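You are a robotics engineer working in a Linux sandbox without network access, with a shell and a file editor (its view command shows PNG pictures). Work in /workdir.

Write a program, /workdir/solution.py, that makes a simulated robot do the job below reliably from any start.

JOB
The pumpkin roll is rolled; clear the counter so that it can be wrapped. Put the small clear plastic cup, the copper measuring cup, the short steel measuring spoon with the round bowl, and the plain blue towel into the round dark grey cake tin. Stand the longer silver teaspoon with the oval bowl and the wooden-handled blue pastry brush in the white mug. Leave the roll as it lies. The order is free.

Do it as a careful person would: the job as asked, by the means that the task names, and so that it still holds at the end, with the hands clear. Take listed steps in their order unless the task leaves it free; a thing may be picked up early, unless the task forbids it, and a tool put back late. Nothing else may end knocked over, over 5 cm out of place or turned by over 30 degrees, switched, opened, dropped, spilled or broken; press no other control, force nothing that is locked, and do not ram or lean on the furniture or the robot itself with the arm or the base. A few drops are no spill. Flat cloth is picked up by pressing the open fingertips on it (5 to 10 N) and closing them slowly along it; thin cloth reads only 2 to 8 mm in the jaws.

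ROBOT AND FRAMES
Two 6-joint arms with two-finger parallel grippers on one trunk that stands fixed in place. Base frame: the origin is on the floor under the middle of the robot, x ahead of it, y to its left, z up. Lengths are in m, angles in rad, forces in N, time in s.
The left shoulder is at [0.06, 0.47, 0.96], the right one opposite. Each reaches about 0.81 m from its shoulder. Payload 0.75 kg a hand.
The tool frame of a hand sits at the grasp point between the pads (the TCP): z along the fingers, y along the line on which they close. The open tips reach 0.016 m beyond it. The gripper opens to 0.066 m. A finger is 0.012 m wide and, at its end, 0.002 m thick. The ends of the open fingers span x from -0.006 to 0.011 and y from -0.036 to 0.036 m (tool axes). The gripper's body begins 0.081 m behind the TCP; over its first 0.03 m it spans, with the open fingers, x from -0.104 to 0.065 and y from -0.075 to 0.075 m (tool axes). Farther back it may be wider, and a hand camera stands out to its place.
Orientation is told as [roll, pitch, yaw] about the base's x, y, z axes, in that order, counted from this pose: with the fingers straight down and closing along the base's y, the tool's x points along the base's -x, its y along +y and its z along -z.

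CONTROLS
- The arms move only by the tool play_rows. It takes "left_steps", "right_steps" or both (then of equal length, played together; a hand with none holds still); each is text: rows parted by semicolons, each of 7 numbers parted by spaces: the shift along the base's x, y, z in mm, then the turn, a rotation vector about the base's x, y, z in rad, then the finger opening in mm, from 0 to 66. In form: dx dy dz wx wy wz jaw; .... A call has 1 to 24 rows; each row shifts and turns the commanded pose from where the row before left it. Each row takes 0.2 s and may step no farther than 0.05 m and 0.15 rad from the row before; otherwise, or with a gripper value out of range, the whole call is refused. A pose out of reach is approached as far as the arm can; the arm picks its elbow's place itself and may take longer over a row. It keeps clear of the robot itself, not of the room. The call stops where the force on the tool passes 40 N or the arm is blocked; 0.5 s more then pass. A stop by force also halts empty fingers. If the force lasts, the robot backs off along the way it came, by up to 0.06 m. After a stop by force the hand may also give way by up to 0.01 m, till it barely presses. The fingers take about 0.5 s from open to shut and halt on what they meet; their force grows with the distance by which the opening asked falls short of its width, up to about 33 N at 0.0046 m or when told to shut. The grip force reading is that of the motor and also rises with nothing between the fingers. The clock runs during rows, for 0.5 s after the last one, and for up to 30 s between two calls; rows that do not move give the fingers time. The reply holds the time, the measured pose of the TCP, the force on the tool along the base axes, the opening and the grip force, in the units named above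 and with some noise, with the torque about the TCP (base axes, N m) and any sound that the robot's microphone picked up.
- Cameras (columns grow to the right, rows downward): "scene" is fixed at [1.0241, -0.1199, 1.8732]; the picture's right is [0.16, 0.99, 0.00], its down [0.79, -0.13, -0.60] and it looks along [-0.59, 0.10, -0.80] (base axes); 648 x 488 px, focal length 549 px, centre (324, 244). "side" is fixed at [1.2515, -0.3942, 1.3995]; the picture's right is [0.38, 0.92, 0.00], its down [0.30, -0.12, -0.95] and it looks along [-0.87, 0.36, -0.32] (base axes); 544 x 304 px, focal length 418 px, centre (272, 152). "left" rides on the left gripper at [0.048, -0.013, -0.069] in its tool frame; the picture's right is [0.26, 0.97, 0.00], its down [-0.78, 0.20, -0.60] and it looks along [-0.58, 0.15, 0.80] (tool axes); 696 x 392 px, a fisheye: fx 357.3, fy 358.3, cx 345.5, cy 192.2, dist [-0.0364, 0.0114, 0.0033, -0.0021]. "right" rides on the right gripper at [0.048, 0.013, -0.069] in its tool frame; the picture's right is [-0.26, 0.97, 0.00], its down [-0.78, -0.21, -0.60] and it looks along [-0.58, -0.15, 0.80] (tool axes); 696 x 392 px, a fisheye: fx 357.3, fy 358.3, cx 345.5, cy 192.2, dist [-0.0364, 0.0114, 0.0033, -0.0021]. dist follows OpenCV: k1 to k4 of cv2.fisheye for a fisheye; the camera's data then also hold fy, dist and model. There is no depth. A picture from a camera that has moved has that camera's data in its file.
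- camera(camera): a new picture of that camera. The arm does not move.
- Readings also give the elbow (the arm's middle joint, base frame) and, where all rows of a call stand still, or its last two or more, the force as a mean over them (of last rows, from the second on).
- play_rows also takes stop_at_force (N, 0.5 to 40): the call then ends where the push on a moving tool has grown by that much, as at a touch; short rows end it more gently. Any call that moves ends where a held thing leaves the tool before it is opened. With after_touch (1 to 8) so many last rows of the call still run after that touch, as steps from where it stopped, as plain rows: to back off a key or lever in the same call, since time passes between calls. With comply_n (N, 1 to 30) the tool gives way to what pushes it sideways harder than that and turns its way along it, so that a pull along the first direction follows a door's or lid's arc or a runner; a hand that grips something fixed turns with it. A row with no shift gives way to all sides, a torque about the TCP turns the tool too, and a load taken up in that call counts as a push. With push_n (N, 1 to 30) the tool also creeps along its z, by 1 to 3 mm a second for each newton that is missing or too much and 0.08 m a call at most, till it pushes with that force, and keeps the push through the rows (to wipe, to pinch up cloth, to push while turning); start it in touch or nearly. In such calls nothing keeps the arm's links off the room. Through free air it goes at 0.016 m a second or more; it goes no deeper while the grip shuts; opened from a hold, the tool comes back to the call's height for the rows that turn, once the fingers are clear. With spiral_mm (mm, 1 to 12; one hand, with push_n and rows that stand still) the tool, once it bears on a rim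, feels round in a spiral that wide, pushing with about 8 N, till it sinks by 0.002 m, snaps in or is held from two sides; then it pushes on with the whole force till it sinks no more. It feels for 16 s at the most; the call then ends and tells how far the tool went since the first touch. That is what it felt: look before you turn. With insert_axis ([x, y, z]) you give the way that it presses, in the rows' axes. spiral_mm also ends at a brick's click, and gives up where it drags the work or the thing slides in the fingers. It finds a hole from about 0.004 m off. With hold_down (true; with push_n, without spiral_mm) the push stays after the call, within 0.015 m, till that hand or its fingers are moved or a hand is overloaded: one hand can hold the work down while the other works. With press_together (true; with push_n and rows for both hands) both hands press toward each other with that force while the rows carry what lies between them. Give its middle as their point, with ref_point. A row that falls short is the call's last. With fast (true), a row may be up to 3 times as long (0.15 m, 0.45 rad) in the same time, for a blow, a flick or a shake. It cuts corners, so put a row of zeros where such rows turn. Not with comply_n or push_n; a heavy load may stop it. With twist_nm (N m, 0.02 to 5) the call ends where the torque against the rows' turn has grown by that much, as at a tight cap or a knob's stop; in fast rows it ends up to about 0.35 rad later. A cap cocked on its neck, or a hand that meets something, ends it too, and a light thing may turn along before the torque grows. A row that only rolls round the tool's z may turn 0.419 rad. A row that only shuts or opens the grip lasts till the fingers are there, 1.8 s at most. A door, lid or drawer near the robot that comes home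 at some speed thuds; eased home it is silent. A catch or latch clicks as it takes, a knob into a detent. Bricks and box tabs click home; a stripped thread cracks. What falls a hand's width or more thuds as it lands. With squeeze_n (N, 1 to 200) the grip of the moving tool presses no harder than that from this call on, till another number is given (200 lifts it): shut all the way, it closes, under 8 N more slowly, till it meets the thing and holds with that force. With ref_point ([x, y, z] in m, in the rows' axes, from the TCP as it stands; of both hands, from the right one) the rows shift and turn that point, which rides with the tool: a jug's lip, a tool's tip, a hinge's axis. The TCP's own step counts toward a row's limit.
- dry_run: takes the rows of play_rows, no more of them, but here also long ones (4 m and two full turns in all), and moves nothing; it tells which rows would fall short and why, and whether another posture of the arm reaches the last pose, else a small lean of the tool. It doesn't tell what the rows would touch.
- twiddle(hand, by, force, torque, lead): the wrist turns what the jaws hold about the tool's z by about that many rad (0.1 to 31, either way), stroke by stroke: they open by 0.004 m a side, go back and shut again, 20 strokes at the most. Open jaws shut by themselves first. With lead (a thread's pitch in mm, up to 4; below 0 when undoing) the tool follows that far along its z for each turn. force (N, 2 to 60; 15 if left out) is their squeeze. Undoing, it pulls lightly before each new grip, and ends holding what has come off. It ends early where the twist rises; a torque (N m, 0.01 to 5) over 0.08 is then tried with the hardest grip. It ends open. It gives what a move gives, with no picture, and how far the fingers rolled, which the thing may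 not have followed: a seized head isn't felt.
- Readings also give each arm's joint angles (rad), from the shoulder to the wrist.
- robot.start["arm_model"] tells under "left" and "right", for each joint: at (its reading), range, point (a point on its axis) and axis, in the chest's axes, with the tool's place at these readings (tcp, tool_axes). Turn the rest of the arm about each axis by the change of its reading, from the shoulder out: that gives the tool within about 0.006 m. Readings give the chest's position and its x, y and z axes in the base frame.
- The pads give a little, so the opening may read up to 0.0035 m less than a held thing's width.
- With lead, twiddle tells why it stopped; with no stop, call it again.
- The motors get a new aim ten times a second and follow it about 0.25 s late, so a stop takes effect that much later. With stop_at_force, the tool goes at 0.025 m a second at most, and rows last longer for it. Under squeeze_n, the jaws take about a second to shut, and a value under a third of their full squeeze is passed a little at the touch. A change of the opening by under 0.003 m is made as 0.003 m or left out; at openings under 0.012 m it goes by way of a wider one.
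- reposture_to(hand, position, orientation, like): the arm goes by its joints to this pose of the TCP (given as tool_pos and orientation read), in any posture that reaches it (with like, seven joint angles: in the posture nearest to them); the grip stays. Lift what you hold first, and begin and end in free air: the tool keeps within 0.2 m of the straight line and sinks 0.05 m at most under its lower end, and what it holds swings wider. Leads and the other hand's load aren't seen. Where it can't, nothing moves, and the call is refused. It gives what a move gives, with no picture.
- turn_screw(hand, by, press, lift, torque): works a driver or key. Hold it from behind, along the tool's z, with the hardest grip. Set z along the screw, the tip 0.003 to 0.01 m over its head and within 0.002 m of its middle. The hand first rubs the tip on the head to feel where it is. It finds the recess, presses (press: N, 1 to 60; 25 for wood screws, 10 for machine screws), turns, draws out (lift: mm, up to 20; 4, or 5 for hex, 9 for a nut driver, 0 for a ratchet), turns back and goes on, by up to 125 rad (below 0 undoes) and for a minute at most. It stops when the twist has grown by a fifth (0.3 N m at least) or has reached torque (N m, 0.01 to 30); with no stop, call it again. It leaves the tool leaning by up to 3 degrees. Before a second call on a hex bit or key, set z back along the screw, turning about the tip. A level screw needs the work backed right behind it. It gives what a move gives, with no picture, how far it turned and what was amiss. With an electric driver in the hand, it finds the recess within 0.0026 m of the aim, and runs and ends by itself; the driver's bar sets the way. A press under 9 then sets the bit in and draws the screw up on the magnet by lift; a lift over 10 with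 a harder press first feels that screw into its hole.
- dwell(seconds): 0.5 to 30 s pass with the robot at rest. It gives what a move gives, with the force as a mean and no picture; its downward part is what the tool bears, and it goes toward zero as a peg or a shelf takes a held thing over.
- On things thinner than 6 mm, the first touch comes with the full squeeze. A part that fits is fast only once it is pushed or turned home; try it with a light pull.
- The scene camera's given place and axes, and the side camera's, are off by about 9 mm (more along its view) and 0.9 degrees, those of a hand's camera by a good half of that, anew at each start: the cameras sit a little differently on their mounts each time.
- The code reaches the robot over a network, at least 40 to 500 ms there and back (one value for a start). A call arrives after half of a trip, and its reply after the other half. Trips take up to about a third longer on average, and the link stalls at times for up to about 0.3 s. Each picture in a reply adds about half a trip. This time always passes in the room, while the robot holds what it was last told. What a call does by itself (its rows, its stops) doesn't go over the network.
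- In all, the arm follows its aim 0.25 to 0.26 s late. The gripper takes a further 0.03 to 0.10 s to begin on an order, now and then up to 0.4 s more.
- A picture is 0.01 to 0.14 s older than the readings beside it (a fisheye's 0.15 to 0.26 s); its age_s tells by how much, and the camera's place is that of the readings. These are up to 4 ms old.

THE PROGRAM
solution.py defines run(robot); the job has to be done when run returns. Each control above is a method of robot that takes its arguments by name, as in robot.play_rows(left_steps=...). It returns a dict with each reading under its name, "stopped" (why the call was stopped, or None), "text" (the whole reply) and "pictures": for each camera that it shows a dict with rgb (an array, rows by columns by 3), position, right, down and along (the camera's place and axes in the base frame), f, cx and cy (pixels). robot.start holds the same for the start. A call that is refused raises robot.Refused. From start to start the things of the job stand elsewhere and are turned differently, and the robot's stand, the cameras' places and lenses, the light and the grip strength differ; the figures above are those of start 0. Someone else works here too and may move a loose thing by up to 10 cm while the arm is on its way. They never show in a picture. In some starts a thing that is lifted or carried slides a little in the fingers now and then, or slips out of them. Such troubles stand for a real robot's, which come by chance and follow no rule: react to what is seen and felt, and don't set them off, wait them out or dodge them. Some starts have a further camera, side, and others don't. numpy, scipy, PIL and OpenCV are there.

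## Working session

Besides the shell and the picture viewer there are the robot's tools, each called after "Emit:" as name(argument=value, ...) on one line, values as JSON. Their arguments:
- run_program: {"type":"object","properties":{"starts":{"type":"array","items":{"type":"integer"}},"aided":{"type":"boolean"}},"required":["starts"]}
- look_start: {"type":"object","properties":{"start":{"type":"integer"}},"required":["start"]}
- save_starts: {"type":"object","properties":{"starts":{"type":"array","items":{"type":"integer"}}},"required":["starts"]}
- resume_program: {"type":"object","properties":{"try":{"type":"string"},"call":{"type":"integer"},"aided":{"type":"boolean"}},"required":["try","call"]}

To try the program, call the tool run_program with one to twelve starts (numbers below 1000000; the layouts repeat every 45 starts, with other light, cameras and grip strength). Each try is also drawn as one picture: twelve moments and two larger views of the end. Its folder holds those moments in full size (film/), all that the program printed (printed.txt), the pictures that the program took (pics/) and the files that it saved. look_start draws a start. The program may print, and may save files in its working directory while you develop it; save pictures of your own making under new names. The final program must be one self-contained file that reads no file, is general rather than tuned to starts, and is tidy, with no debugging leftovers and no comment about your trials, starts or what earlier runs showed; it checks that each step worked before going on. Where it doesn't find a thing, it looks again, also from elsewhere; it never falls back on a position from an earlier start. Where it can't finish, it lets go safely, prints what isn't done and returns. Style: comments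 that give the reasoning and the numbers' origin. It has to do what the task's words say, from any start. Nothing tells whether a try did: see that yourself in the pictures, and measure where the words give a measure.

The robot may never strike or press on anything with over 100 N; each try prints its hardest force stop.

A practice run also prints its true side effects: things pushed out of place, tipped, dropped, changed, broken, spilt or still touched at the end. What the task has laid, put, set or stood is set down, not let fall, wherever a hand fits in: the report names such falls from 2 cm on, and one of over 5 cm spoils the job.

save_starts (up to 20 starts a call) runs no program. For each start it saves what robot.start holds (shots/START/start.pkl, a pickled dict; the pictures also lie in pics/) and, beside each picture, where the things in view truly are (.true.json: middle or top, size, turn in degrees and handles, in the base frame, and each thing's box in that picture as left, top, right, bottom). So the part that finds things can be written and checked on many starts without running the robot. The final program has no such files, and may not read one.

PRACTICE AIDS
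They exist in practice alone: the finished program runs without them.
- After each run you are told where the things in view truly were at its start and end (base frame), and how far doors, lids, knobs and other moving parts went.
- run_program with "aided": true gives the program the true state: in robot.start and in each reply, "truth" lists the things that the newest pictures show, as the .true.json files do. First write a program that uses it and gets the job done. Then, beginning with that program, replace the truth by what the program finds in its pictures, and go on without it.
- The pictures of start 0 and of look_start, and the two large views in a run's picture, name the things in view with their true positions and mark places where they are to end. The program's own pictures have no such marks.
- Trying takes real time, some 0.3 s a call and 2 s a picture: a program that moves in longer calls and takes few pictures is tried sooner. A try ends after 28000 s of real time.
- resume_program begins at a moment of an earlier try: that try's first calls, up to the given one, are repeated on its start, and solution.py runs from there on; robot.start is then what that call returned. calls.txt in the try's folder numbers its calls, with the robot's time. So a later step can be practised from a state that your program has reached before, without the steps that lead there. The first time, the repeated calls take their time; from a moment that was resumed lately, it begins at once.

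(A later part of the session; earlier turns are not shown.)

```bash
cd /workdir && ls && wc -l src/* && cat src/f_things.py
```

```text
__pycache__
build.sh
common.py
dev.py
doreg.py
ed.py
exp
final_v1.py
fitk.py
geo.py
lg.sh
lint.py
mkexp.sh
mont.py
out.txt
pics
reg.py
rp.py
runs
shots
solution.py
src
src_v1
src_v2
src_v3
src_v4
src_v5
src_v6
src_v7
src_v8
start0
t_b66.py
t_bench.py
t_bl.py
t_c2.py
t_c3.py
t_c4.py
t_cal.py
t_close.py
t_clut.py
t_col.py
t_cups.py
t_dbg.py
t_drag.py
t_end.py
t_fall.py
t_find.py
t_hand.py
t_hand2.py
t_hand3.py
t_hd.py
t_hd2.py
t_map.py
t_mc.py
t_mem.py
t_moves.py
t_plan.py
t_rake.py
t_ref.py
t_ref2.py
t_ref3.py
t_rel.py
t_replay.py
t_route.py
t_rp1.py
t_sb.py
t_sb2.py
t_sb3.py
t_shape.py
t_slab.py
t_snag.py
t_snag2.py
t_snag3.py
t_st.py
t_st2.py
t_st3.py
t_st4.py
t_stat.py
t_steel.py
t_surv.py
t_tea.py
t_tin.py
t_tin2.py
t_tin3.py
t_tin4.py
t_tw.py
t_v.py
t_x.py
tab.py
vw.py
    85 src/a_head.py
    80 src/b_kin.py
   272 src/c_cam.py
    38 src/d_hand.py
   142 src/e_arm.py
   182 src/f_things.py
   318 src/g_see.py
   133 src/h_route.py
   401 src/i_plan.py
   261 src/j_watch.py
   360 src/k_job.py
  2272 total

# ---------------------------------------------------------------- the things of the job

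LEVEL, FLIPPED = np.eye(3), about(0, np.pi)


def circle(z, radius, x=0.0, across=None, count=24):
    """A level circle, or an ellipse if `across` gives its half width."""
    return heading(np.arange(count) * 2 * np.pi / count) * (radius, across or radius, 0) + (x, 0, z)


def section(x, width, low, high):
    y = width / 2
    return np.array([(x, -y, low), (x, -y, high), (x, y, high), (x, y, low)])


def spread_out(points, count):
    """Some of the points, each the farthest from those before it, so that the first few already
    outline the shape."""
    chosen, distance = [], np.linalg.norm(points - points.mean(0), axis=1) + 1
    for _ in range(count):
        chosen.append(points[distance.argmax()])
        distance = np.minimum(distance, np.linalg.norm(points - chosen[-1], axis=1))
    return np.array(chosen)


class Field:
    """A table of the distance from a cloud of balls of this radius."""

    REACH = 0.07

    def __init__(self, cloud, cell, radius=0.0):
        self.cell, self.low = cell, cloud.min(0) - self.REACH - radius
        self.size = cloud.max(0) + self.REACH + radius - self.low
        empty = np.ones((self.size / cell).astype(int) + 2, np.uint8)
        empty[tuple(np.round((cloud - self.low) / cell).astype(int).T)] = 0
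        # First within each layer and then across them: all at once takes six times the memory.
        most = int((self.REACH + radius) / cell) + 1
        within = np.minimum(most, [cv2.distanceTransform(layer, cv2.DIST_L2, cv2.DIST_MASK_PRECISE)
                                   for layer in empty]) ** 2
        square = within.copy()
        for step in range(1, most):
            np.minimum(square[step:], within[:-step] + step ** 2, out=square[step:])
            np.minimum(square[:-step], within[step:] + step ** 2, out=square[:-step])
        self.table = np.sqrt(square) * cell - radius

    def distance(self, points):
        points = points - self.low
        inside = (points > 0) & (points < self.size)
        inside = inside[..., 0] & inside[..., 1] & inside[..., 2]
        distance = np.full(inside.shape, self.REACH)
        distance[inside] = map_coordinates(self.table, points[inside].T / self.cell, order=1)
        return distance


class Kind:
    """The shape of a thing in its own axes, which start under the middle of its bowl or head,
    with x along its handle. Each part is (colour, outline, outline, ...), lofted between these.
    Each grip is (x, z, width, round): where the fingers take it, by a round body or a flat handle."""

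    def __init__(self, name, *parts, rests=(LEVEL,), grips=(), squeeze=200):
        self.name, self.grips, self.squeeze = name, np.array(grips), squeeze
        self.rests = rests      # the ways it may lie
        self.parts = [(colour, [np.vstack(pair) for pair in zip(outlines, outlines[1:])])
                      for colour, *outlines in parts]
        surface = []
        for _, *outlines in parts:
            for a, b in zip(outlines, outlines[1:]):
                for outline in np.linspace(a, b, int(np.abs(b - a).max() / 0.002) + 2):
                    after = np.roll(outline, 1, 0)
                    steps = int(np.linalg.norm(after - outline, axis=1).max() / 0.002) + 1
                    surface += list(np.linspace(outline, after, steps, endpoint=False))
        self.cloud, self.field = spread_out(np.vstack(surface), 250), Field(np.vstack(surface), 0.002)
        self.middle = self.parts[0][1][0].mean(0)
        self.radius = np.linalg.norm(self.cloud - self.middle, axis=1).max()
        self.span = self.cloud[:, 0].min(), self.cloud[:, 0].max()
        self.handled = self.span[1] > 1.2 * self.cloud[:, 1].max()
        self.colours = {colour: [hull for same, hulls in self.parts if same == colour for hull in hulls]
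                        for colour, _ in self.parts if colour}


def cup_rests(slope):
    """Upside down, upright, or on its side, rolled at most until its tab meets the counter."""
    return [FLIPPED, LEVEL, *about(1, slope - np.pi / 2) @ about(2, np.linspace(-2.03, 2.03, 7))]


# All sizes were measured in calibrated pictures.
TIN_FLOOR, TIN_RIM, TIN_INSIDE = TOP + 0.004, TOP + 0.075, 0.095
MUG_FLOOR, MUG_RIM, MUG_INSIDE = TOP + 0.007, TOP + 0.095, 0.035
TIN = Kind('cake tin', ('dark', circle(0, .098), circle(.075, .103)),
           (None, circle(.004, TIN_INSIDE), circle(.075, .098)))
MUG = Kind('mug', ('pale', circle(0, .038), circle(.095, .039)),
           ('white', circle(.094, .039), circle(.095, .039)),
           (None, circle(.007, MUG_INSIDE), circle(.095, MUG_INSIDE)),
           ('pale', *(section(0, .013, .023, .031) @ about(1, -turn) * (1.2, 1, 1) + (.039, 0, .053)
                      for turn in np.linspace(0, np.pi, 6))))
# The fingers close lightly on the cups: plastic gives, and a tapered wall shoots out of a hard grip.
CLEAR_CUP = Kind('clear cup', ('grey', circle(0, .017), circle(.033, .023)),
                 ('grey', section(.023, .014, .032, .033), section(.038, .014, .032, .033)),
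                 rests=cup_rests(0.18), grips=[(0, .0165, .044, True)], squeeze=8)
COPPER_CUP = Kind('copper cup', ('copper', circle(0, .019), circle(.03, .028)),
                  ('copper', section(.028, .016, .029, .03), section(.046, .016, .029, .03)),
                  rests=cup_rests(0.29), grips=[(0, .015, .054, True)], squeeze=5)
MEASURING_SPOON = Kind('measuring spoon', ('steel', circle(0, .012), circle(.014, .018)),
                       ('steel', section(.018, .009, .011, .013), section(.066, .011, .009, .012)),
                       rests=(LEVEL, FLIPPED),
                       grips=[(0, .012, .036, True)] * 3 + [(x, .011, .009, False) for x in (.033, .04, .05)])
TEASPOON = Kind('teaspoon', ('steel', circle(.002, .014, 0, .009), circle(.009, .023, 0, .0145)),
                ('steel', section(.023, .005, .009, .011), section(.05, .006, .009, .011),
                 section(.117, .01, .001, .003)),
                rests=(LEVEL, FLIPPED), grips=[(x, .008, .007, False) for x in (.04, .08, .09, .1)])
BRUSH = Kind('pastry brush',
             ('blue', section(-.027, .036, 0, .011), section(.027, .036, 0, .011)),
             ('wood', section(.027, .025, .001, .009), section(.08, .017, .001, .009),
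              section(.179, .017, .001, .009)),
             grips=[(x, .005, .024 if x < .06 else .018, False) for x in (.045, .08, .095, .11, .13, .15)])
# The space above the mug in which the brush's handle may be, whichever way it leans.
SWAY = Kind('sway', (None, circle(.095, .04), circle(.21, .09), circle(.215, .001)))
# The towel as it hangs from the fingers, in tool axes.
TOWEL = Kind('towel', ('blue', circle(.016, .06, 0, .01), circle(.11, .08, 0, .04)))


def standing(kind, foot, top, spin):
    """Position and axes of a utensil whose head stands at `foot` and whose handle runs through `top`."""
    x, y, z = np.moveaxis(top - foot, -1, 0)
    azimuth, lean = np.arctan2(y, x), np.arctan2(np.hypot(x, y), z)
    axes = about(2, azimuth) @ about(1, lean) @ about(2, spin - azimuth) @ about(1, -np.pi / 2)
    return foot - axes @ (kind.span[0], 0, 0.005), axes


class Thing:
    """A thing of known shape at a pose."""

    level = None        # the height of what it lies on

    def __init__(self, kind, position, axes):
        self.kind, self.position, self.axes = kind, position, axes

    @classmethod
    def lying(cls, kind, spot, yaw, rest=0, level=TOP):
        """With the middle of its first part over `spot`."""
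        axes = about(2, yaw) @ kind.rests[rest]
        middle = axes @ kind.middle
        thing = cls(kind, np.r_[spot[:2] - middle[:2], level - (kind.cloud @ axes[2]).min()], axes)
        thing.yaw, thing.rest, thing.level = yaw, rest, level
        return thing

    def shifted(self, shift):
        thing = copy.copy(self)
        thing.position = self.position + shift
        return thing

    def carried(self, tcp, axes):
        """For a thing given in tool axes: where it is with the tool at this pose."""
        return Thing(self.kind, tcp + axes @ self.position, axes @ self.axes)

    def seen_from(self, tcp, axes):
        return Thing(self.kind, (self.position - tcp) @ axes, axes.T @ self.axes)

    def world(self, points):
        return self.position + points @ self.axes.T

    def distance(self, points):
        return self.kind.field.distance((points - self.position) @ self.axes)

    @property
    def middle(self):
        return self.world(self.kind.middle)

    @property
    def foot(self):
        """The tip of a utensil's head."""
        return self.world(np.array([self.kind.span[0], 0, 0.005]))

    @property
    def cloud(self):
        return self.world(self.kind.cloud)

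    @property
    def hulls(self):
        return [self.world(hull) for _, hulls in self.kind.parts for hull in hulls]
```

```bash
cd /workdir && cat src/k_job.py
```

```text
# ---------------------------------------------------------------- the job

class Job(Kitchen):
    """The steps of the job. Each checks its own outcome and raises Trouble if it did not work."""

    def confirm(self, views):
        """Before a hand comes down: someone may have moved a thing while it was on its way."""
        if not self.check(views):
            raise Trouble('no longer in its place: ' + ', '.join(kind.name for kind in self.lost))

    def reach(self, arm, way):
        """From the hover to the end of the way; gives how far from there the tool stops. Halts take
        out the joints' lag, and show a snag before the soft arm presses on it with over 20 N."""
        for halt in np.arange(0.015, np.linalg.norm(way.back) - 0.02, 0.03)[::-1]:
            if arm.slide(way.tcp + halt * unit(way.back), way.axes, 0.015) @ unit(way.back) > 0.012:
                return arm.pose(arm.q)[0] - way.tcp
        return arm.slide(way.tcp, way.axes, 0.006, learn=False)

    def take(self, arm, grip, thing):
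        kind = thing.kind
        self.park(but=arm)
        arm.set_jaw(grip.opening, squeeze_n=200)
        self.move(arm, grip.q[-1])
        self.confirm([self.picture(arm), self.scene()])
        way = copy.copy(grip)
        way.tcp = grip.tcp + self.things[kind].world((grip.point - thing.position) @ thing.axes) - grip.point
        try:
            miss = self.reach(arm, way)
            # The counter may be felt higher than it was seen, so each further try is less particular.
            if np.linalg.norm(miss) > 0.008 + 0.002 * self.balked[kind]:
                self.balked[kind] += 1
                raise Trouble('the fingers did not get to the %s' % kind.name)
            arm.set_jaw(0, squeeze_n=kind.squeeze)
            # The pads give by up to 3.5 mm, and a tapered thing is taken a little lower or higher.
            if not max(grip.width - 0.014, 0.003) < arm.opening < grip.width + 0.008:
                raise Trouble('the fingers missed the %s' % kind.name)
            # Just off the counter the grip is made firm. A good one gives by up to 2.3 mm.
            first = arm.opening
            arm.slide(way.tcp + 0.014 * unit(way.back), way.axes, 0.008)
            arm.play([(*STILL, 0)] * 4, squeeze_n=max(kind.squeeze, 16))
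            if arm.opening < first - 0.0025:
                raise Trouble('the %s slides in the fingers' % kind.name)
        except Trouble:
            arm.set_jaw(grip.opening)
            arm.slide(way.tcp + way.back, way.axes)
            raise
        # The fingers centre the thing between them, but it keeps its place along the pads.
        miss -= way.axes[:, 1] * (miss @ way.axes[:, 1])
        arm.held = self.things.pop(kind).seen_from(way.tcp + miss, way.axes)
        arm.slide(way.tcp + way.back, way.axes)
        if not arm.holds():
            raise Trouble('the %s has slipped out' % kind.name)

    def open_hand(self, arm, opening=OPEN):
        """What was in the fingers has yet to be looked for, below where they are."""
        if arm.held and arm.held.kind is not TOWEL:
            thing = arm.held.carried(*arm.pose(arm.q))
            self.things[thing.kind] = Thing.lying(thing.kind, thing.middle, np.arctan2(*thing.axes[1::-1, 0]))
            self.lost.add(thing.kind)
            self.fallen[thing.kind] = 0 if arm.holds() else 3
        arm.held = None
        arm.set_jaw(opening, squeeze_n=200)

    def set_down(self, arm, way):
        """From the hover: lower the load and let go of it."""
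        short, kind = self.reach(arm, way)[2], arm.held.kind
        if not arm.holds():
            raise Trouble('the %s has slipped out' % kind.name)
        # It has come down on something. The next try avoids that spot, and is less particular.
        if short > 0.012 + 0.008 * len(self.snags):
            cloud = arm.held.carried(*arm.pose(arm.q)).cloud
            self.snags.append(Field(cloud[np.argsort(cloud[:, 2])[:4]], 0.002, 0.002))
            arm.slide(way.tcp + way.back, way.axes)
            raise Trouble('something is in the way of the %s' % kind.name)
        self.snags = []
        self.open_hand(arm, way.opening)

    def lay_down(self, arm, grip, thing, targets):
        """Lay the held thing, which lay as `thing`, on the first of the targets that can be reached."""
        room = self.room()
        for target in targets:
            ways = appraise(arm, onto_counter(grip.alone(), thing, target), room, arm.held.cloud).best(1)
            if len(ways):
                way = ways[0]
                self.move(arm, way.q[-1])
                self.confirm([self.scene()])
                self.set_down(arm, way)
                self.things[thing.kind] = target
                self.lost.discard(thing.kind)
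                arm.slide(way.tcp + way.back, way.axes)
                return
        raise NoWay('no place to lay the %s down' % thing.kind.name)

    def plan_drop(self, arm, grip, like):
        home = self.home(arm.held.kind)
        drop = drops(arm, arm.held, grip, home, self.room(arm), like=like)
        if drop is None:
            raise NoWay('no way into the %s with this grip' % home.kind.name)
        return drop

    def settle(self, kind, seen):
        """Take a thing as stowed if it was seen in its home."""
        if seen is None:
            raise Trouble('the %s is not seen in the %s' % (kind.name, HOME[kind].name))
        self.things[kind] = seen
        self.lost.discard(kind)
        self.stowed.add(kind)

    def put_in_tin(self, arm, grip, drop):
        kind = arm.held.kind
        drop = self.plan_drop(arm, grip, drop)
        self.move(arm, drop.q[-1])
        self.confirm([self.scene()])
        self.set_down(arm, drop)
        arm.slide(drop.tcp + drop.back, drop.axes, 0.015)
        arm.set_jaw(OPEN)
        self.settle(kind, self.search_tin(kind, self.look(self.things[kind].cloud[:20], 1)))

    def put_in_mug(self, arm, grip, drop):
        """The other hand's camera stands by, and pictures from before show what is new in its view:
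        first how the utensil sits in the fingers, then whether it stands in the mug."""
        held = arm.held
        watcher = next(other for other in self.arms if other is not arm)

        def watch(loads=False):
            return ([] if watcher.parked else [self.picture(watcher, loads)]) + [self.scene(loads)]

        def news():
            return [changes(a, b, self.things[MUG]) for a, b in zip(before, watch())]

        drop = self.plan_drop(arm, grip, drop)
        self.move(arm, arm.solve(drop.tcp + drop.back - WITHDRAW * drop.axes[:, 2], drop.axes))
        spots = np.vstack([held.carried(*arm.pose(drop.q[i])).cloud[:12] for i in (1, -1)])
        room = self.room(watcher, postures=drop.q[::2])
        for distance in 0.22, 0.32:
            with suppress(NoWay):
                self.move(watcher, best_view(watcher, spots[spots[:, 2] > MUG_RIM], [], room, distance))
                break
        before = watch(loads=True)
        self.confirm(before)
        try:
            for _ in range(4):
                drop = self.plan_drop(arm, grip, drop)
                self.move(arm, drop.q[-1])
                seen = fit_held(held, *arm.pose(arm.q), news()).seen_from(*arm.pose(arm.q))
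                if np.linalg.norm(seen.cloud - held.cloud, axis=1).max() < 0.006:   # twice the fit's error
                    break
                arm.held = held = seen
            self.set_down(arm, drop)
        except Trouble as trouble:
            if arm.holds():
                raise
            print(trouble)      # from here it may well have slipped into the mug
            self.open_hand(arm, drop.opening)
        tcp, axes = arm.pose(arm.q)
        arm.slide(tcp - WITHDRAW * axes[:, 2], axes, 0.008)
        arm.set_jaw(OPEN)
        self.settle(held.kind, fit_standing(held.carried(drop.tcp, drop.axes), self.things[MUG], news()))

    def deliver(self, arm, action):
        """Do something with the load; after trouble, go back, look what has changed and retry."""
        raised = arm.q - (0, 0.1, 0, 0, 0, 0)
        for tries_left in 2, 1, 0:
            try:
                self.park()
                return action()
            except Trouble as trouble:
                if not (tries_left and arm.holds()):
                    raise
                print(trouble)
            self.park()
            self.move(arm, raised, urgent=True)
            self.catch_up()

    def put_back(self, arm, grip, thing):
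        """Lay the held thing where it lay, or as near to that as there is room."""
        places = free_places(thing, self.worktop(thing), self.room())
        places = places[np.argsort(places.cost + 10 * apart(places.spot, thing.middle)
                                   + np.abs(wrap(places.yaw - thing.yaw)))[:200]]
        targets = [Thing.lying(thing.kind, *pose, thing.rest) for pose in zip(places.spot, places.yaw)]
        self.deliver(arm, partial(self.lay_down, arm, grip, thing, [thing] + targets))

    def rake(self, arm, grip, way, thing):
        """Draw a thing nearer with the brush, and put that back."""
        kind, brush = thing.kind, self.things[BRUSH]
        self.take(arm, grip, brush)
        try:
            self.move(arm, way.q[-1])
            self.confirm([self.scene()])
            if np.linalg.norm(self.reach(arm, way)) > 0.012:
                raise Trouble('the brush did not get behind the %s' % kind.name)
            self.things[kind] = thing.shifted(way.stroke - 0.008 * unit(way.stroke))
            self.lost.add(kind)
            arm.slide(way.tcp + way.stroke, way.axes, 0.008, learn=False)
            # It lets go of the thing before it rises, so as not to tip it.
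            clear = way.tcp + way.stroke - 0.015 * unit(way.stroke)
            arm.slide(clear, way.axes)
            arm.slide(clear + way.back, way.axes)
        finally:
            if arm.holds():
                self.put_back(arm, grip, brush)

    def stow(self, kind, choosy=False):
        """Take a thing to its home, or to a place from which the way there is easier."""
        self.locate(kind)
        self.catch_up()
        home = self.home(kind)
        thing, room = self.things[kind], self.room(without=kind)
        if home.kind is TIN and self.in_tin(kind):
            # What has fallen in is still to be set down, and in a place that leaves room for the rest.
            self.fallen[kind] -= 1
            if self.fallen[kind] < 0:
                return self.settle(kind, thing)
        cost, arm, grip, drop = direct_plan(self.arms, thing, home, room)
        action = partial(self.put_in_tin if home.kind is TIN else self.put_in_mug, arm, grip, drop)
        for taker in within_reach(self.arms, home):
            if cost > AWKWARD:
                self.park()
                detour, *relay = relay_plan(self.arms, taker, thing, home, room, self.worktop(thing))
                if detour + 2 < cost:       # one grip more is a risk of its own
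                    cost, (arm, grip, target) = detour + 2, relay
                    action = partial(self.lay_down, arm, grip, thing, [target])
        if cost > 2 * AWKWARD and choosy:
            raise NoWay('the %s is hard to get at, and has to wait' % kind.name)
        if cost > 2 * AWKWARD and BRUSH in set(self.things) - self.stowed - {kind}:
            # What is still to be put away may be nudged aside.
            loose = set(HOME) - self.stowed
            beside = Room([self.clutter] + self.others(*loose), self.others(kind, BRUSH, *set(self.things) - loose))
            wanted = shifts(self.arms, thing, home, room, self.slab)
            detour, *raking = rake_plan(self.arms, thing, wanted, self.things[BRUSH], beside)
            if detour + 5 < cost:
                return self.rake(*raking, thing)
        if arm is None:
            raise NoWay('no way to take the %s to the %s' % (kind.name, home.kind.name))
        self.take(arm, grip, thing)
        try:
            self.deliver(arm, action)
        except Trouble:
            if arm.holds():
                self.put_back(arm, grip, thing)
            raise

    def easiest(self, arms, options, what):
        """The arm that does one of these the most easily, and its way."""
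        ways = [(arm, appraise(arm, options, self.room()).best(1)) for arm in arms]
        ways = [(arm, way[0]) for arm, way in ways if len(way)]
        if not ways:
            raise NoWay('no way to ' + what)
        return min(ways, key=lambda pair: pair[1].cost)

    def stow_towel(self):
        self.locate_towel()
        self.catch_up()
        on_tin = self.towel[0, 2] > TOP     # the fingers then feel their way down from the rim
        arm, pinch = self.easiest(self.arms, pinches(self.towel), 'take the towel')
        self.park(but=arm)
        arm.set_jaw(OPEN, squeeze_n=200)
        self.move(arm, pinch.q[-1])
        views = [self.picture(arm), self.scene()]
        self.confirm(views)
        if not (on_tin or towel_lies(self.towel, views, self.others())):
            raise Trouble('no longer in its place: towel')
        arm.slide(pinch.tcp, pinch.axes)
        # As the task tells: press with 5 to 10 N, and close slowly along the cloth.
        arm.play([(*STILL, OPEN)] * (24 if on_tin else 8), push_n=7)
        arm.play([(*STILL, jaw) for jaw in np.r_[OPEN, np.linspace(OPEN, 0, 17), 0, 0, 0, 0]], push_n=7)
        arm.jaw, arm.aim = 0, None
        arm.held = Thing(TOWEL, np.zeros(3), LEVEL)
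        arm.slide(pinch.tcp + pinch.back, pinch.axes, 0.015)
        if not arm.holds():
            raise Trouble('the fingers did not get hold of the towel')
        arm.follow([arm.q - (0, 0.12, 0, 0, 0, 0)], 0.02)
        self.deliver(arm, partial(self.put_towel, arm))

    def put_towel(self, arm):
        tin = self.home(TOWEL)
        _, drop = self.easiest([arm], towel_drops(tin), 'lower the towel into the tin')
        self.move(arm, drop.q[-1])
        self.confirm([self.scene()])
        self.set_down(arm, drop)
        arm.slide(drop.tcp + drop.back, drop.axes, 0.02)
        arm.set_jaw(OPEN)
        views = self.look(tin.middle + circle(0.04, TIN_INSIDE), 1, 0.24)
        self.towel = find_towel(views, self.others(*set(self.things) - {BRUSH}), TIN_RIM)
        # Seen at the rim's height, no more than 5 square centimetres may lie beyond the rim.
        if self.towel is None or (apart(self.towel, tin.middle) > TIN_INSIDE + 0.015).sum() > 125:
            raise Trouble('the towel is not all in the tin')
        self.stowed.add(TOWEL)

    def audit(self):
        """Look over the counter once more for whatever counts as stowed."""
        self.park()
        scene = self.scene()
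        self.check([scene])
        self.catch_up()
        for kind in self.stowed - {TOWEL}:
            for suspect in self.candidates(kind, [scene], self.others() + self.sway())[:1]:
                if suspect.score > 0.22:
                    found = self.candidates(kind, self.look(suspect.cloud[:20]), self.others(), suspect.middle)
                    if found and sure(found[0]):
                        print('the %s lies on the counter' % kind.name)
                        self.stowed.discard(kind)
                        self.note(found[0])

    def free_hands(self):
        """After trouble. A load is first lowered for as long as there is room below it."""
        for arm in self.arms:
            if arm.holds():
                if arm.held.kind is TOWEL:      # it folds up as it comes down
                    arm.held = None
                tcp, axes = arm.pose(arm.q)
                q = arm.solve(tcp - np.arange(0, 0.4, 0.004)[:, None] * UP, axes)
                free = (self.room(arm).whole_gap(arm, q) > 0.004) & (slack(q) > -0.05)
                with suppress(Trouble):
                    arm.follow(q[:max(free.argmin(), 1)], 0.012, learn=False)
            if arm.held or arm.jaw < OPEN:
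                self.open_hand(arm)

    def attempt(self, step, *kinds):
        """Try a step, and leave the hands free whatever comes of it; tells whether trying it
        again at once makes sense."""
        try:
            step(*kinds)
        except Exception as trouble:        # a refused call or a failed fit must not end the job
            print(trouble)
            with suppress(Trouble, self.robot.Refused):
                self.free_hands()
            return not isinstance(trouble, NoWay)
        return True

    def persist(self, kind, step):
        for _ in range(8):
            if kind in self.stowed or not self.attempt(step):
                break

    def work(self):
        """The cups go first, which makes room for the rest, and the tall brush after the teaspoon.
        What is hard to get at may be easier when the others are gone, and the brush may be needed
        for it. The towel comes last, since it hides what is in the tin."""
        self.survey()
        for kind in list(HOME)[:-1]:
            self.persist(kind, partial(self.stow, kind, True))
        for _ in range(3):
            for kind in HOME:
                self.persist(kind, partial(self.stow, kind))
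            self.attempt(self.audit)
            if self.stowed >= set(HOME):
                break
        for _ in range(2):
            self.persist(TOWEL, self.stow_towel)


def run(robot):
    job = Job(robot)
    job.attempt(job.work)
    job.attempt(job.park)
    left = [kind.name for kind in (*HOME, TOWEL) if kind not in job.stowed]
    print('Not put away: ' + ', '.join(left) if left else 'The counter is cleared.')
```

```bash
cd /workdir && cat src/i_plan.py
```

```text
# ---------------------------------------------------------------- planning


AWKWARD, FORBIDDEN = 10, 50     # costs; an easy grip or drop costs 1 to 3
WITHDRAW = 0.06         # so far back the fingers are free of a handle that crosses them at a slant


class Options:
    """Arrays that describe many ways to grip or set down a thing: the tool's pose (tcp, axes),
    the way from there `back` to where the hand hovers, the fingers' `opening` and a `cost`."""

    def __init__(self, **arrays):
        self.__dict__.update(arrays)

    def __len__(self):
        return len(self.cost)

    def __getitem__(self, index):
        return Options(**{name: array[index] for name, array in vars(self).items()})

    def __add__(self, other):
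        return Options(**{name: np.concatenate([array, vars(other)[name]]) for name, array in vars(self).items()})

    def alone(self):
        """One option, as an array of one."""
        return Options(**{name: np.array([value]) for name, value in vars(self).items()})

    def best(self, count, limit=FORBIDDEN):
        order = np.argsort(self.cost)[:count]
        return self[order[self.cost[order] < limit]]


def crowding(gap, least, scale):
    """The cost of a gap: forbidden under `least`, and fading over `scale` from there."""
    return 3 * np.exp(np.minimum((least - gap) / scale, 5)) + FORBIDDEN * (gap < least)


def stretching(q):
    """The cost of a posture. As the elbow straightens, its friction reads as an ever greater
    force on the tool, which reaches the robot's 40 N stop at a bend of about 0.35 rad."""
    return crowding(slack(q), 0.01, 0.06) + 2 * (0.4 / np.maximum(q[..., 2] - CRANK, 0.2)) ** 4


def appraise(arm, options, room, load=None, count=40):
    """The most promising options, with the cost of coming near the arm's limits or anything else."""
    shares = np.array([0, 0.15, 0.35, 0.65, 1])[:, None, None]
    options = options[options.cost < FORBIDDEN]
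    options.q = arm.solve(options.tcp + shares * options.back, options.axes).swapaxes(0, 1)
    options.cost = options.cost + stretching(options.q).max(1)
    options = options.best(60 * count)

    def touching(options, stations, few):
        """The hand arrives within about 3 mm; the clouds' spacing hides 2 mm more of a load."""
        pose = arm.pose(options.q[:, stations])
        fingers = finger_points(options.opening)[:, None, ::7 if few else 1]
        cost = crowding(room.least(carried(fingers, *pose)), 0.003, 0.004)
        if load is not None:
            points = carried(load[:40 if few else None], *pose)
            cost += crowding(Room(room.firm).least(points), 0.004, 0.003)
            cost += 8 * np.exp(-Room(room.loose).least(points) / 0.004)
        return cost

    # A first sifting by a few points saves most of the work.
    options = options[np.argsort(options.cost + touching(options, [0], True))[:8 * count]]
    options.cost += crowding(room.body_gap(arm, options.q[:, 0]), 0.004, 0.008)
    rough = options.cost + touching(options, [0, 2, 3], True)
    for chosen in np.split(np.argsort(rough), range(count, len(rough), count)):
        batch = options[chosen]
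        batch.cost += touching(batch, range(5), False)
        batch.cost += crowding(room.body_gap(arm, batch.q[:, 2:]).min(1), 0.004, 0.002)
        if (batch.cost < FORBIDDEN).any() or (rough[chosen] > FORBIDDEN).any():
            break
    return batch.best(count, np.inf)


def grips(thing, choices):
    """Ways to grip a lying thing, one for each row of six choices between -1 and 1."""
    place, side, slanted, pitch, turn, skew = np.clip(choices, -1, 0.999).T
    x, z, width, is_round = thing.kind.grips[np.int_((place + 1) / 2 * len(thing.kind.grips))].T
    point = thing.world(np.stack([x, 0 * x, z], -1))
    # The fingers close across a handle, and at 0.2 rad out of level both tips still meet it. Round
    # a round body they may turn freely about its axis, and on a cup that lies on its side they may
    # close askew, up to across its corners.
    tipped = 0.4 * (skew - np.clip(skew, -0.5, 0.5)) * (1 - is_round)
    pitch, turn, skew = 1.08 * pitch, turn * is_round, skew * is_round
    on_side, upside_down = abs(thing.axes[2, 2]) < 0.7, is_round * (thing.axes[2, 2] < -0.7)
    azimuth = thing.yaw + np.pi * (side > 0) + (0.8 * skew if on_side else np.pi / 2 * turn)
    roll = 0.55 * turn if on_side else 0.3 * skew * upside_down + tipped
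    axes = about(2, azimuth) @ about(0, roll) @ about(1, pitch) @ DOWN
    width += 0.01 * np.abs(skew) * on_side
    opening = np.minimum(width + 0.02, OPEN)
    # The thing lies 13 mm behind the fingertips if the counter allows. Beside a round body these
    # stay 3 mm above it, but beside a flat handle they are aimed into it, so that they surely touch.
    tcp = point - axes @ (0.0025, 0, 0.003)
    lowest = carried(finger_points(np.where(upside_down, width, opening), [.016]), tcp, axes)[..., 2].min(1)
    raised = np.maximum(thing.level + np.where(is_round, 0.003, -0.001) - lowest, 0)
    # A cup that is upside down narrows upward and squirts out of the pads, unless one at least
    # bears on its very rim: the tips' lowest corners go down on the counter abreast of its middle.
    # If it does squirt, let that be toward the robot: they go a millimetre farther.
    tips = carried(finger_points(0, [.016]), tcp, axes)
    weight = np.exp((tips[..., 2].min(1, keepdims=True) - tips[..., 2]) / 0.001)[..., None]
    corner = (tips * weight).sum(1) / weight.sum(1) - 0.0015 * axes[..., 2]
    tcp += np.where(upside_down[:, None], np.c_[(point - corner)[:, :2], thing.level - 0.003 - lowest],
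                    raised[:, None] * UP)
    back = 0.06 * unit(unit(UP - axes[:, 2:, 1] * axes[..., 1]) - (slanted[:, None] > 0) * axes[..., 2])
    cost = 0.8 * pitch ** 2 + 0.2 * (slanted > 0) + 3 * np.linalg.norm(point - thing.cloud.mean(0), axis=1)
    cost += 3 * roll ** 2 + 1.5 * skew ** 2 + (raised / 0.003) ** 2 if on_side else 30 * roll ** 2
    return Options(tcp=tcp, axes=axes, back=back, opening=opening, cost=cost + 10 * np.abs(tipped),
                   point=point, width=width, choices=choices)


def good_grips(arm, thing, room):
    """The ways in which this arm can take the thing, the cheapest first: random ones, and more
    of them near the best of these."""
    def appraised(choices, count):
        options = appraise(arm, grips(thing, choices), room, count=count)
        # The open fingers must not come down on the thing itself.
        fingers = carried(finger_points(options.opening)[:, None], *arm.pose(options.q[:, :3]))
        options.cost += crowding(Room([thing]).least(fingers), 0.003, 0.002)
        return options.best(count, np.inf)

    options = appraised(RANDOM.uniform(-1, 1, (4000 if thing.kind.grips[:, 3].any() else 1200, 6)), 300)
    if len(options) and options.cost[0] > 3:
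        options += appraised(RANDOM.choice(options.choices[:10], 1000) + RANDOM.normal(0, 0.07, (1000, 6)), 40)
    return options.best(len(options))


def unlike(options, grip):
    """The grips that differ from this one in place or direction."""
    return options[(np.linalg.norm(options.point - grip.point, axis=1) > 0.025)
                   | (np.linalg.norm(options.axes - grip.axes, axis=(1, 2)) > 0.4)]


def suited(options, thing, home):
    """A utensil goes into the mug head down: head up it is top-heavy, and its head can catch on the
    fingers. These stay above the rim, so 0.1 m of it have to lie below them."""
    along = (options.point - thing.position) @ thing.axes[:, 0]
    return options[(along - thing.kind.span[0] > 0.1) | (home.kind is TIN)]


def into_tin(choices, arm, held, grip, tin):
    """Ways to set a held thing down on the floor of the tin, one for each row of choices."""
    count = len(choices)
    # The rim is in the way of a slanted hand, so the hand rights itself partly and the thing tips.
    righted = np.arccos(np.clip(-grip.axes[2, 2], -1, 1)) * np.abs(choices[:, :1])
    axes = (about(2, np.pi * choices[:, 1])
            @ rot(righted * unit(np.cross(UP, grip.axes[:, 2]) + (1e-9, 0, 0))) @ grip.axes)
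    cloud = np.vstack([held.cloud[:80], finger_points(grip.opening, [.016])]) @ inverse(axes)
    offset = 0.07 * choices[:, 2:5] * (1, 1, 0)
    tcp = tin.middle + offset
    tcp[:, 2] = TIN_FLOOR + 0.002 - cloud[..., 2].min(1)
    level = held.cloud[:80] @ grip.axes[2]
    sinking = cloud[:, :80, 2].mean(1) - cloud[..., 2].min(1) - (level.mean() - level.min())
    # Things go to the wall, and rather to the far one, which suits a slanted hand. That leaves
    # room for the next ones.
    cost = ((sinking / 0.008) ** 2 + righted[:, 0] ** 2 + 3 - 30 * np.linalg.norm(offset, axis=1)
            - 10 * offset @ unit(tin.middle - SHOULDER[arm.side]))
    cost[np.linalg.norm((offset[:, None] + cloud)[..., :2], axis=-1).max(1) > TIN_INSIDE - 0.005] = np.inf
    return Options(tcp=tcp, axes=axes, back=np.tile(UP * (TIN_RIM - TIN_FLOOR + 0.025), (count, 1)),
                   opening=np.full(count, min(grip.width + 0.012, OPEN)), cost=cost)


def into_mug(choices, arm, held, grip, mug):
    """Ways to stand a held utensil on the floor of the mug, one for each row of choices."""
    count, axis = len(choices), mug.middle * (1, 1, 0)
    foot, way = 0.022 * choices[:, :3] * (1, 1, 0), heading(np.pi * choices[:, 2])
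    lean = 0.016 + 0.014 * choices[:, 3]
    position, turned = standing(held.kind, foot + (MUG_FLOOR + 0.005) * UP,
                                foot + lean[:, None] * way + MUG_RIM * UP, np.pi * choices[:, 4])
    axes = turned @ held.axes.T
    cloud = carried(held.kind.cloud[:60], position, turned)
    inside = cloud[..., 2] < MUG_RIM
    wall = MUG_INSIDE - (np.linalg.norm(cloud[..., :2], axis=-1) * inside).max(1)
    # Leaning by about 8 degrees, it tips that way until it meets the rim, and its foot stays put.
    fall = np.sqrt(np.maximum(MUG_INSIDE ** 2 - np.cross(foot, way)[:, 2] ** 2, 0)) - (foot * way).sum(1)
    cost = ((lean - 0.012) / 0.008) ** 2 + (fall / 0.04) ** 2 + 2 * np.maximum(axes[:, 2, 2] + 0.4, 0)
    if held.kind is TEASPOON:       # it comes first, and leaves one half of the mug to the brush
        side = unit(2 * foot + fall[:, None] * way)
        cost += (np.where(inside, 0.008 - apply(cloud, side), 0).max(1) / 0.005) ** 2
    cost[(wall < 0.004) | (axes[:, 2, 2] > 0.05)] = np.inf
    tcp, back = axis + position - axes @ held.position, np.tile((MUG_RIM - MUG_FLOOR + 0.015) * UP, (count, 1))
    withdrawn = np.array([tcp, tcp + back]) - WITHDRAW * axes[..., 2]
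    cost += crowding(slack(arm.solve(withdrawn, axes)).min(0), 0, 0.02)
    return Options(tcp=tcp, axes=axes, back=back, opening=np.full(count, grip.width + 0.024), cost=cost)


def drops(arm, held, grip, home, room, spreads=(0.15, 0.05), like=None):
    """The cheapest way in which this arm can put a held thing into its home, or None. Random ones
    are tried, or those near `like`, and then others ever nearer to the best of them."""
    choices = RANDOM.uniform(-1, 1, (3000 if home.kind is TIN else 20000, 5))
    if like is not None:
        choices = np.vstack([like.choices, like.choices + RANDOM.normal(0, 0.1, (600, 5)), choices])
    for spread in *spreads, 0:
        options = (into_tin if home.kind is TIN else into_mug)(choices, arm, held, grip, home)
        options.choices = choices
        options = appraise(arm, options, room, held.cloud)
        if not len(options):
            return None
        best = options.choices[:5]
        choices = np.vstack([best, RANDOM.choice(best, 600) + RANDOM.normal(0, spread, (600, 5))])
    return options[0] if options.cost[0] < FORBIDDEN else None


def within_reach(arms, home):
    """The arms whose fingertips get to this home, the nearest first."""
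    distance = {arm: np.linalg.norm(home.middle - SHOULDER[arm.side]) for arm in arms}
    return [arm for arm in sorted(arms, key=distance.get) if distance[arm] < 0.83]


def direct_plan(arms, thing, home, room, tries=8):
    """The cheapest way to take the thing straight to its home: (cost, arm, grip, drop)."""
    best = np.inf, None, None, None
    for arm in within_reach(arms, home):
        options = suited(good_grips(arm, thing, room), thing, home)
        for _ in range(tries):
            if not len(options) or options.cost[0] + 2 > best[0]:
                break
            grip = options[0]
            drop = drops(arm, thing.seen_from(grip.tcp, grip.axes), grip, home, room, [0.12])
            if drop is not None and grip.cost + drop.cost < best[0]:
                best = grip.cost + drop.cost, arm, grip, drop
            options = unlike(options, grip)
    return best


def pinches(towel, count=3000):
    """Ways to pinch up the towel: at its middle, closing along its long side. It then hangs
    as a fold that is only as wide as its short side, and so fits into the tin."""
    middle = towel.mean(0)
    x, y, _ = np.linalg.svd(towel - middle, full_matrices=False)[2][0]
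    dx, dy, turn, pitch = RANDOM.normal(0, 1, (4, count)) * RANDOM.uniform(0, 2, count)
    azimuth = np.arctan2(-x, y) + np.pi * RANDOM.integers(2, size=count) + 0.3 * turn
    tcp = middle + np.c_[0.012 * dx, 0.012 * dy, np.full(count, 0.026)]
    return Options(tcp=tcp, axes=tool_axes(azimuth, 0.15 * pitch), back=np.tile(0.1 * UP, (count, 1)),
                   opening=np.full(count, OPEN), cost=dx ** 2 + dy ** 2 + turn ** 2 + pitch ** 2)


def towel_drops(tin, count=4000):
    """Ways to lower the hanging towel into the middle of the tin, as far as the fingers can go."""
    offset = RANDOM.uniform(-1, 1, (count, 3)) * (0.015, 0.015, 0.025) + 0.025 * UP
    tilt, azimuth, roll = RANDOM.uniform((0, -1.5, -np.pi), (0.8, 1.5, np.pi), (count, 3)).T
    # At the hover its hem is 15 mm above the rim.
    tcp = tin.middle * (1, 1, 0) + (TOP + 0.05) * UP + offset
    back = (TIN_RIM + 0.125 - tcp[:, 2:]) * UP
    cost = ((offset / (0.01, 0.01, 0.02)) ** 2).sum(1) + 3 * tilt ** 2
    return Options(tcp=tcp, axes=tool_axes(azimuth, tilt, roll), back=back,
                   opening=np.full(count, 0.035), cost=cost)


def onto_counter(options, thing, target):
    """These grips, moved along with the thing to the target."""
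    turn = target.axes @ thing.axes.T
    moved = options[:]
    moved.tcp = target.position + (options.tcp - thing.position) @ turn.T + 0.002 * UP
    moved.axes, moved.back = turn @ options.axes, options.back @ turn.T
    moved.index = np.arange(len(options))
    return moved


def margins(area, clouds):
    """How far each cloud lies inside an area on the map of the counter."""
    inside = distance_transform_edt(np.pad(area, 1))[1:-1, 1:-1] * COUNTER.cell
    return map_coordinates(inside, np.moveaxis(COUNTER.index(clouds), -1, 0), order=1).min(1)


def free_places(thing, bare, room, count=30000):
    """Random poses in which the thing would lie on bare counter and 15 mm clear of everything,
    with a cost for lying near the counter's edge or near other things."""
    cells = np.argwhere(bare)
    cells = cells[margins(bare, COUNTER.at(cells)[:, None]) > 0.015]
    spot = COUNTER.at(RANDOM.choice(cells, count) + RANDOM.uniform(-0.5, 0.5, (count, 2)))
    yaw, model = RANDOM.uniform(-np.pi, np.pi, count), Thing.lying(thing.kind, np.zeros(3), 0, thing.rest)
    position = spot * (1, 1, 0) + about(2, yaw) @ model.position
    axes = about(2, yaw) @ model.axes
    cloud = carried(thing.kind.cloud[:20], position, axes)
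    margin = margins(bare, cloud)
    places = Options(spot=spot, yaw=yaw, position=position, axes=axes, cost=crowding(margin, 0.008, 0.012))
    places = places[margin > 0.008]
    places.cost += crowding(room.least(cloud[margin > 0.008]), 0.015, 0.006)
    return places.best(count)


def strain(arm, options, thing, places):
    """For each of the places, the cost of the easiest of these grips there, by reach alone."""
    turn = (places.axes @ thing.axes.T)[:, None]
    tcp = places.position[:, None] + apply(turn, options.tcp - thing.position)
    cost = options.cost + stretching(arm.solve(tcp, turn @ options.axes))
    return cost.min(1, initial=FORBIDDEN)


def relay_plan(arms, taker, thing, home, room, bare, tries=6):
    """A way to lay the thing down where the `taker` can go on with it:
    (cost of both moves, arm, grip, place)."""
    givers = {arm: good_grips(arm, thing, room).best(150) for arm in arms}
    places = free_places(thing, bare, room)
    places = places[RANDOM.permutation(len(places))[:4000]]
    places.total = places.cost + np.min([strain(arm, options[::4], thing, places)
                                         for arm, options in givers.items()], 0)
    places = places[places.total < FORBIDDEN]
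    takes = suited(grips(thing, RANDOM.uniform(-1, 1, (300, 6))), thing, home)
    places.total += strain(taker, takes[:100], thing, places)
    places = places[np.argsort(places.total)]
    places = places[places.total < FORBIDDEN]
    best = np.inf, None, None, None
    while len(places) and tries > 0:
        place = places[0]
        target = Thing.lying(thing.kind, place.spot, place.yaw, thing.rest)
        ways = [(way.cost[0], arm, options[way.index[0]]) for arm, options in givers.items()
                for way in [appraise(arm, onto_counter(options, thing, target), room, count=8).best(1)]
                if len(way)]
        cost, arm, grip = min(ways, key=lambda way: way[0], default=(np.inf, None, None))
        # Should no place do for a utensil, the widest turn to the left is a step toward one.
        last_resort = FORBIDDEN + np.pi - wrap(place.yaw - thing.yaw)
        if home.kind is MUG and cost + place.cost < AWKWARD and last_resort < best[0]:
            best = last_resort, arm, grip, target
        cost += place.cost + direct_plan([taker], target, home, room, 3)[0] if ways else np.inf
        if cost < best[0]:
            best = cost, arm, grip, target
        tries -= 1 if np.isfinite(cost) else 0.15
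        # The next one to be tried has to differ in place or direction.
        places = places[apart(places.spot, place.spot) / 0.04 + np.abs(wrap(places.yaw - place.yaw)) / 0.5 > 1]
    return best


def shifts(arms, thing, home, room, slab, count=60000):
    """Random shifts on the counter's `slab` after which the thing is easier to take than it is now."""
    options, takers = grips(thing, RANDOM.uniform(-1, 1, (800, 6))), within_reach(arms, home)

    def effort(shift):
        """Where no grip is found, nearness counts. A hand that cannot go on to the home costs extra."""
        moved, costs = options[:], []
        moved.tcp = options.tcp + shift
        for arm in arms:
            distance = apart(thing.middle + shift, SHOULDER[arm.side])
            worst = 2 * AWKWARD + 100 * max(distance - 0.72, 0)
            costs += [appraise(arm, moved, room, count=5).cost.min(initial=worst) + 4 * (arm not in takers)]
        return min(costs)

    steps = 0.02 * np.arange(-6, 7)
    table = np.array([[effort(np.array([x, y, 0])) for y in steps] for x in steps])
    shift = RANDOM.uniform(0.03, 0.105, (count, 1)) * heading(RANDOM.uniform(-np.pi, np.pi, count))
    # A pushed thing ends up to 20 mm from where it should.
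    cost = map_coordinates(cv2.GaussianBlur(table, None, 0.8), shift.T[:2] / 0.02 + 6, order=1)
    cost[margins(slab, thing.cloud[:10] + shift[:, None]) < 0.025] = np.inf
    return Options(shift=shift, cost=cost).best(count // 3, table[6, 6] - 3)


def strokes(thing, wanted, end, room):
    """Ways to give a thing the `wanted` shifts with one `end` of the brush (0 is its head): the
    brush's pose 8 mm behind the thing and 5 mm above the counter, and the `stroke` from there."""
    count, way = len(wanted), unit(wanted.shift)
    turn, slope, spin = RANDOM.uniform((-1.8, 0.2, -np.pi), (1.8, 1.3, np.pi), (count, 3)).T
    ends = [0 * way, apply(about(2, turn), way) + np.tan(slope)[:, None] * UP]
    position, axes = standing(BRUSH, *(ends[::-1] if end else ends), spin)
    cloud = BRUSH.cloud[np.abs(BRUSH.cloud[:, 0] - BRUSH.span[end]) < 0.05][:40]
    tip = carried(cloud, position, axes)
    lowest = tip[np.arange(count), tip[..., 2].argmin(1)]
    shift = np.r_[thing.middle[:2], TOP + 0.005] - 0.04 * way - lowest
    # The point that touches first has to push straight at the thing's middle, or the thing veers off.
    for _ in range(6):
        gaps = thing.distance(tip + shift[:, None])
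        nearest, gap = tip[np.arange(count), gaps.argmin(1)] + shift, gaps.min(1)
        miss = np.cross(nearest - thing.middle, way)[:, 2:] * np.cross(UP, way) + (gap[:, None] - 0.008) * way
        shift += miss
    # It also has to push more along the counter than down onto it.
    closing = (gap - thing.distance(nearest + 0.004 * way)) / 0.004
    options = Options(position=position + shift, axes=axes, stroke=wanted.shift + 0.008 * way,
                      cost=wanted.cost + 8 * (1 - closing))
    options = options[(np.linalg.norm(miss, axis=1) < 0.002) & (closing > 0.7)]
    along = np.linspace(0, options.stroke, 5, axis=1)[:, :, None]
    for points in thing.cloud[:30] + along, carried(BRUSH.cloud[:30], options.position, options.axes)[:, None] + along:
        options.cost += crowding(Room(room.firm).least(points), 0.006, 0.01)
        options.cost += 4 * np.exp(-Room(room.loose).least(points) / 0.008)
    return options.best(count)


def rake_plan(arms, thing, wanted, brush, room, tries=30):
    """A way to give a thing one of the `wanted` shifts with the brush: (cost, arm, grip, way)."""
    poses, best = [strokes(thing, wanted, end, room) for end in (0, 1)], (np.inf, None, None, None)
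    for arm in arms:
        options = good_grips(arm, brush, Room(room.firm + room.loose + [thing]))
        for _ in range(tries):
            if not len(options):
                break
            grip = options[0]
            held = brush.seen_from(grip.tcp, grip.axes)
            ways = poses[int((grip.point - brush.position) @ brush.axes[:, 0] < np.mean(BRUSH.span))][:]
            ways.axes = ways.axes @ held.axes.T
            ways.tcp, ways.opening = ways.position - ways.axes @ held.position, np.full(len(ways), grip.width)
            ways.back = np.tile(0.06 * UP, (len(ways), 1))
            # First where the stroke begins, then where it ends.
            ways = appraise(arm, ways, room, count=10)
            ends = ways[:]
            ends.tcp, ends.index = ways.tcp + ways.stroke, np.arange(len(ways))
            for end in appraise(arm, ends, room, count=10).best(1):
                if grip.cost + end.cost < best[0]:
                    best = grip.cost + end.cost, arm, grip, ways[end.index]
            options = unlike(options, grip)
    return best
```

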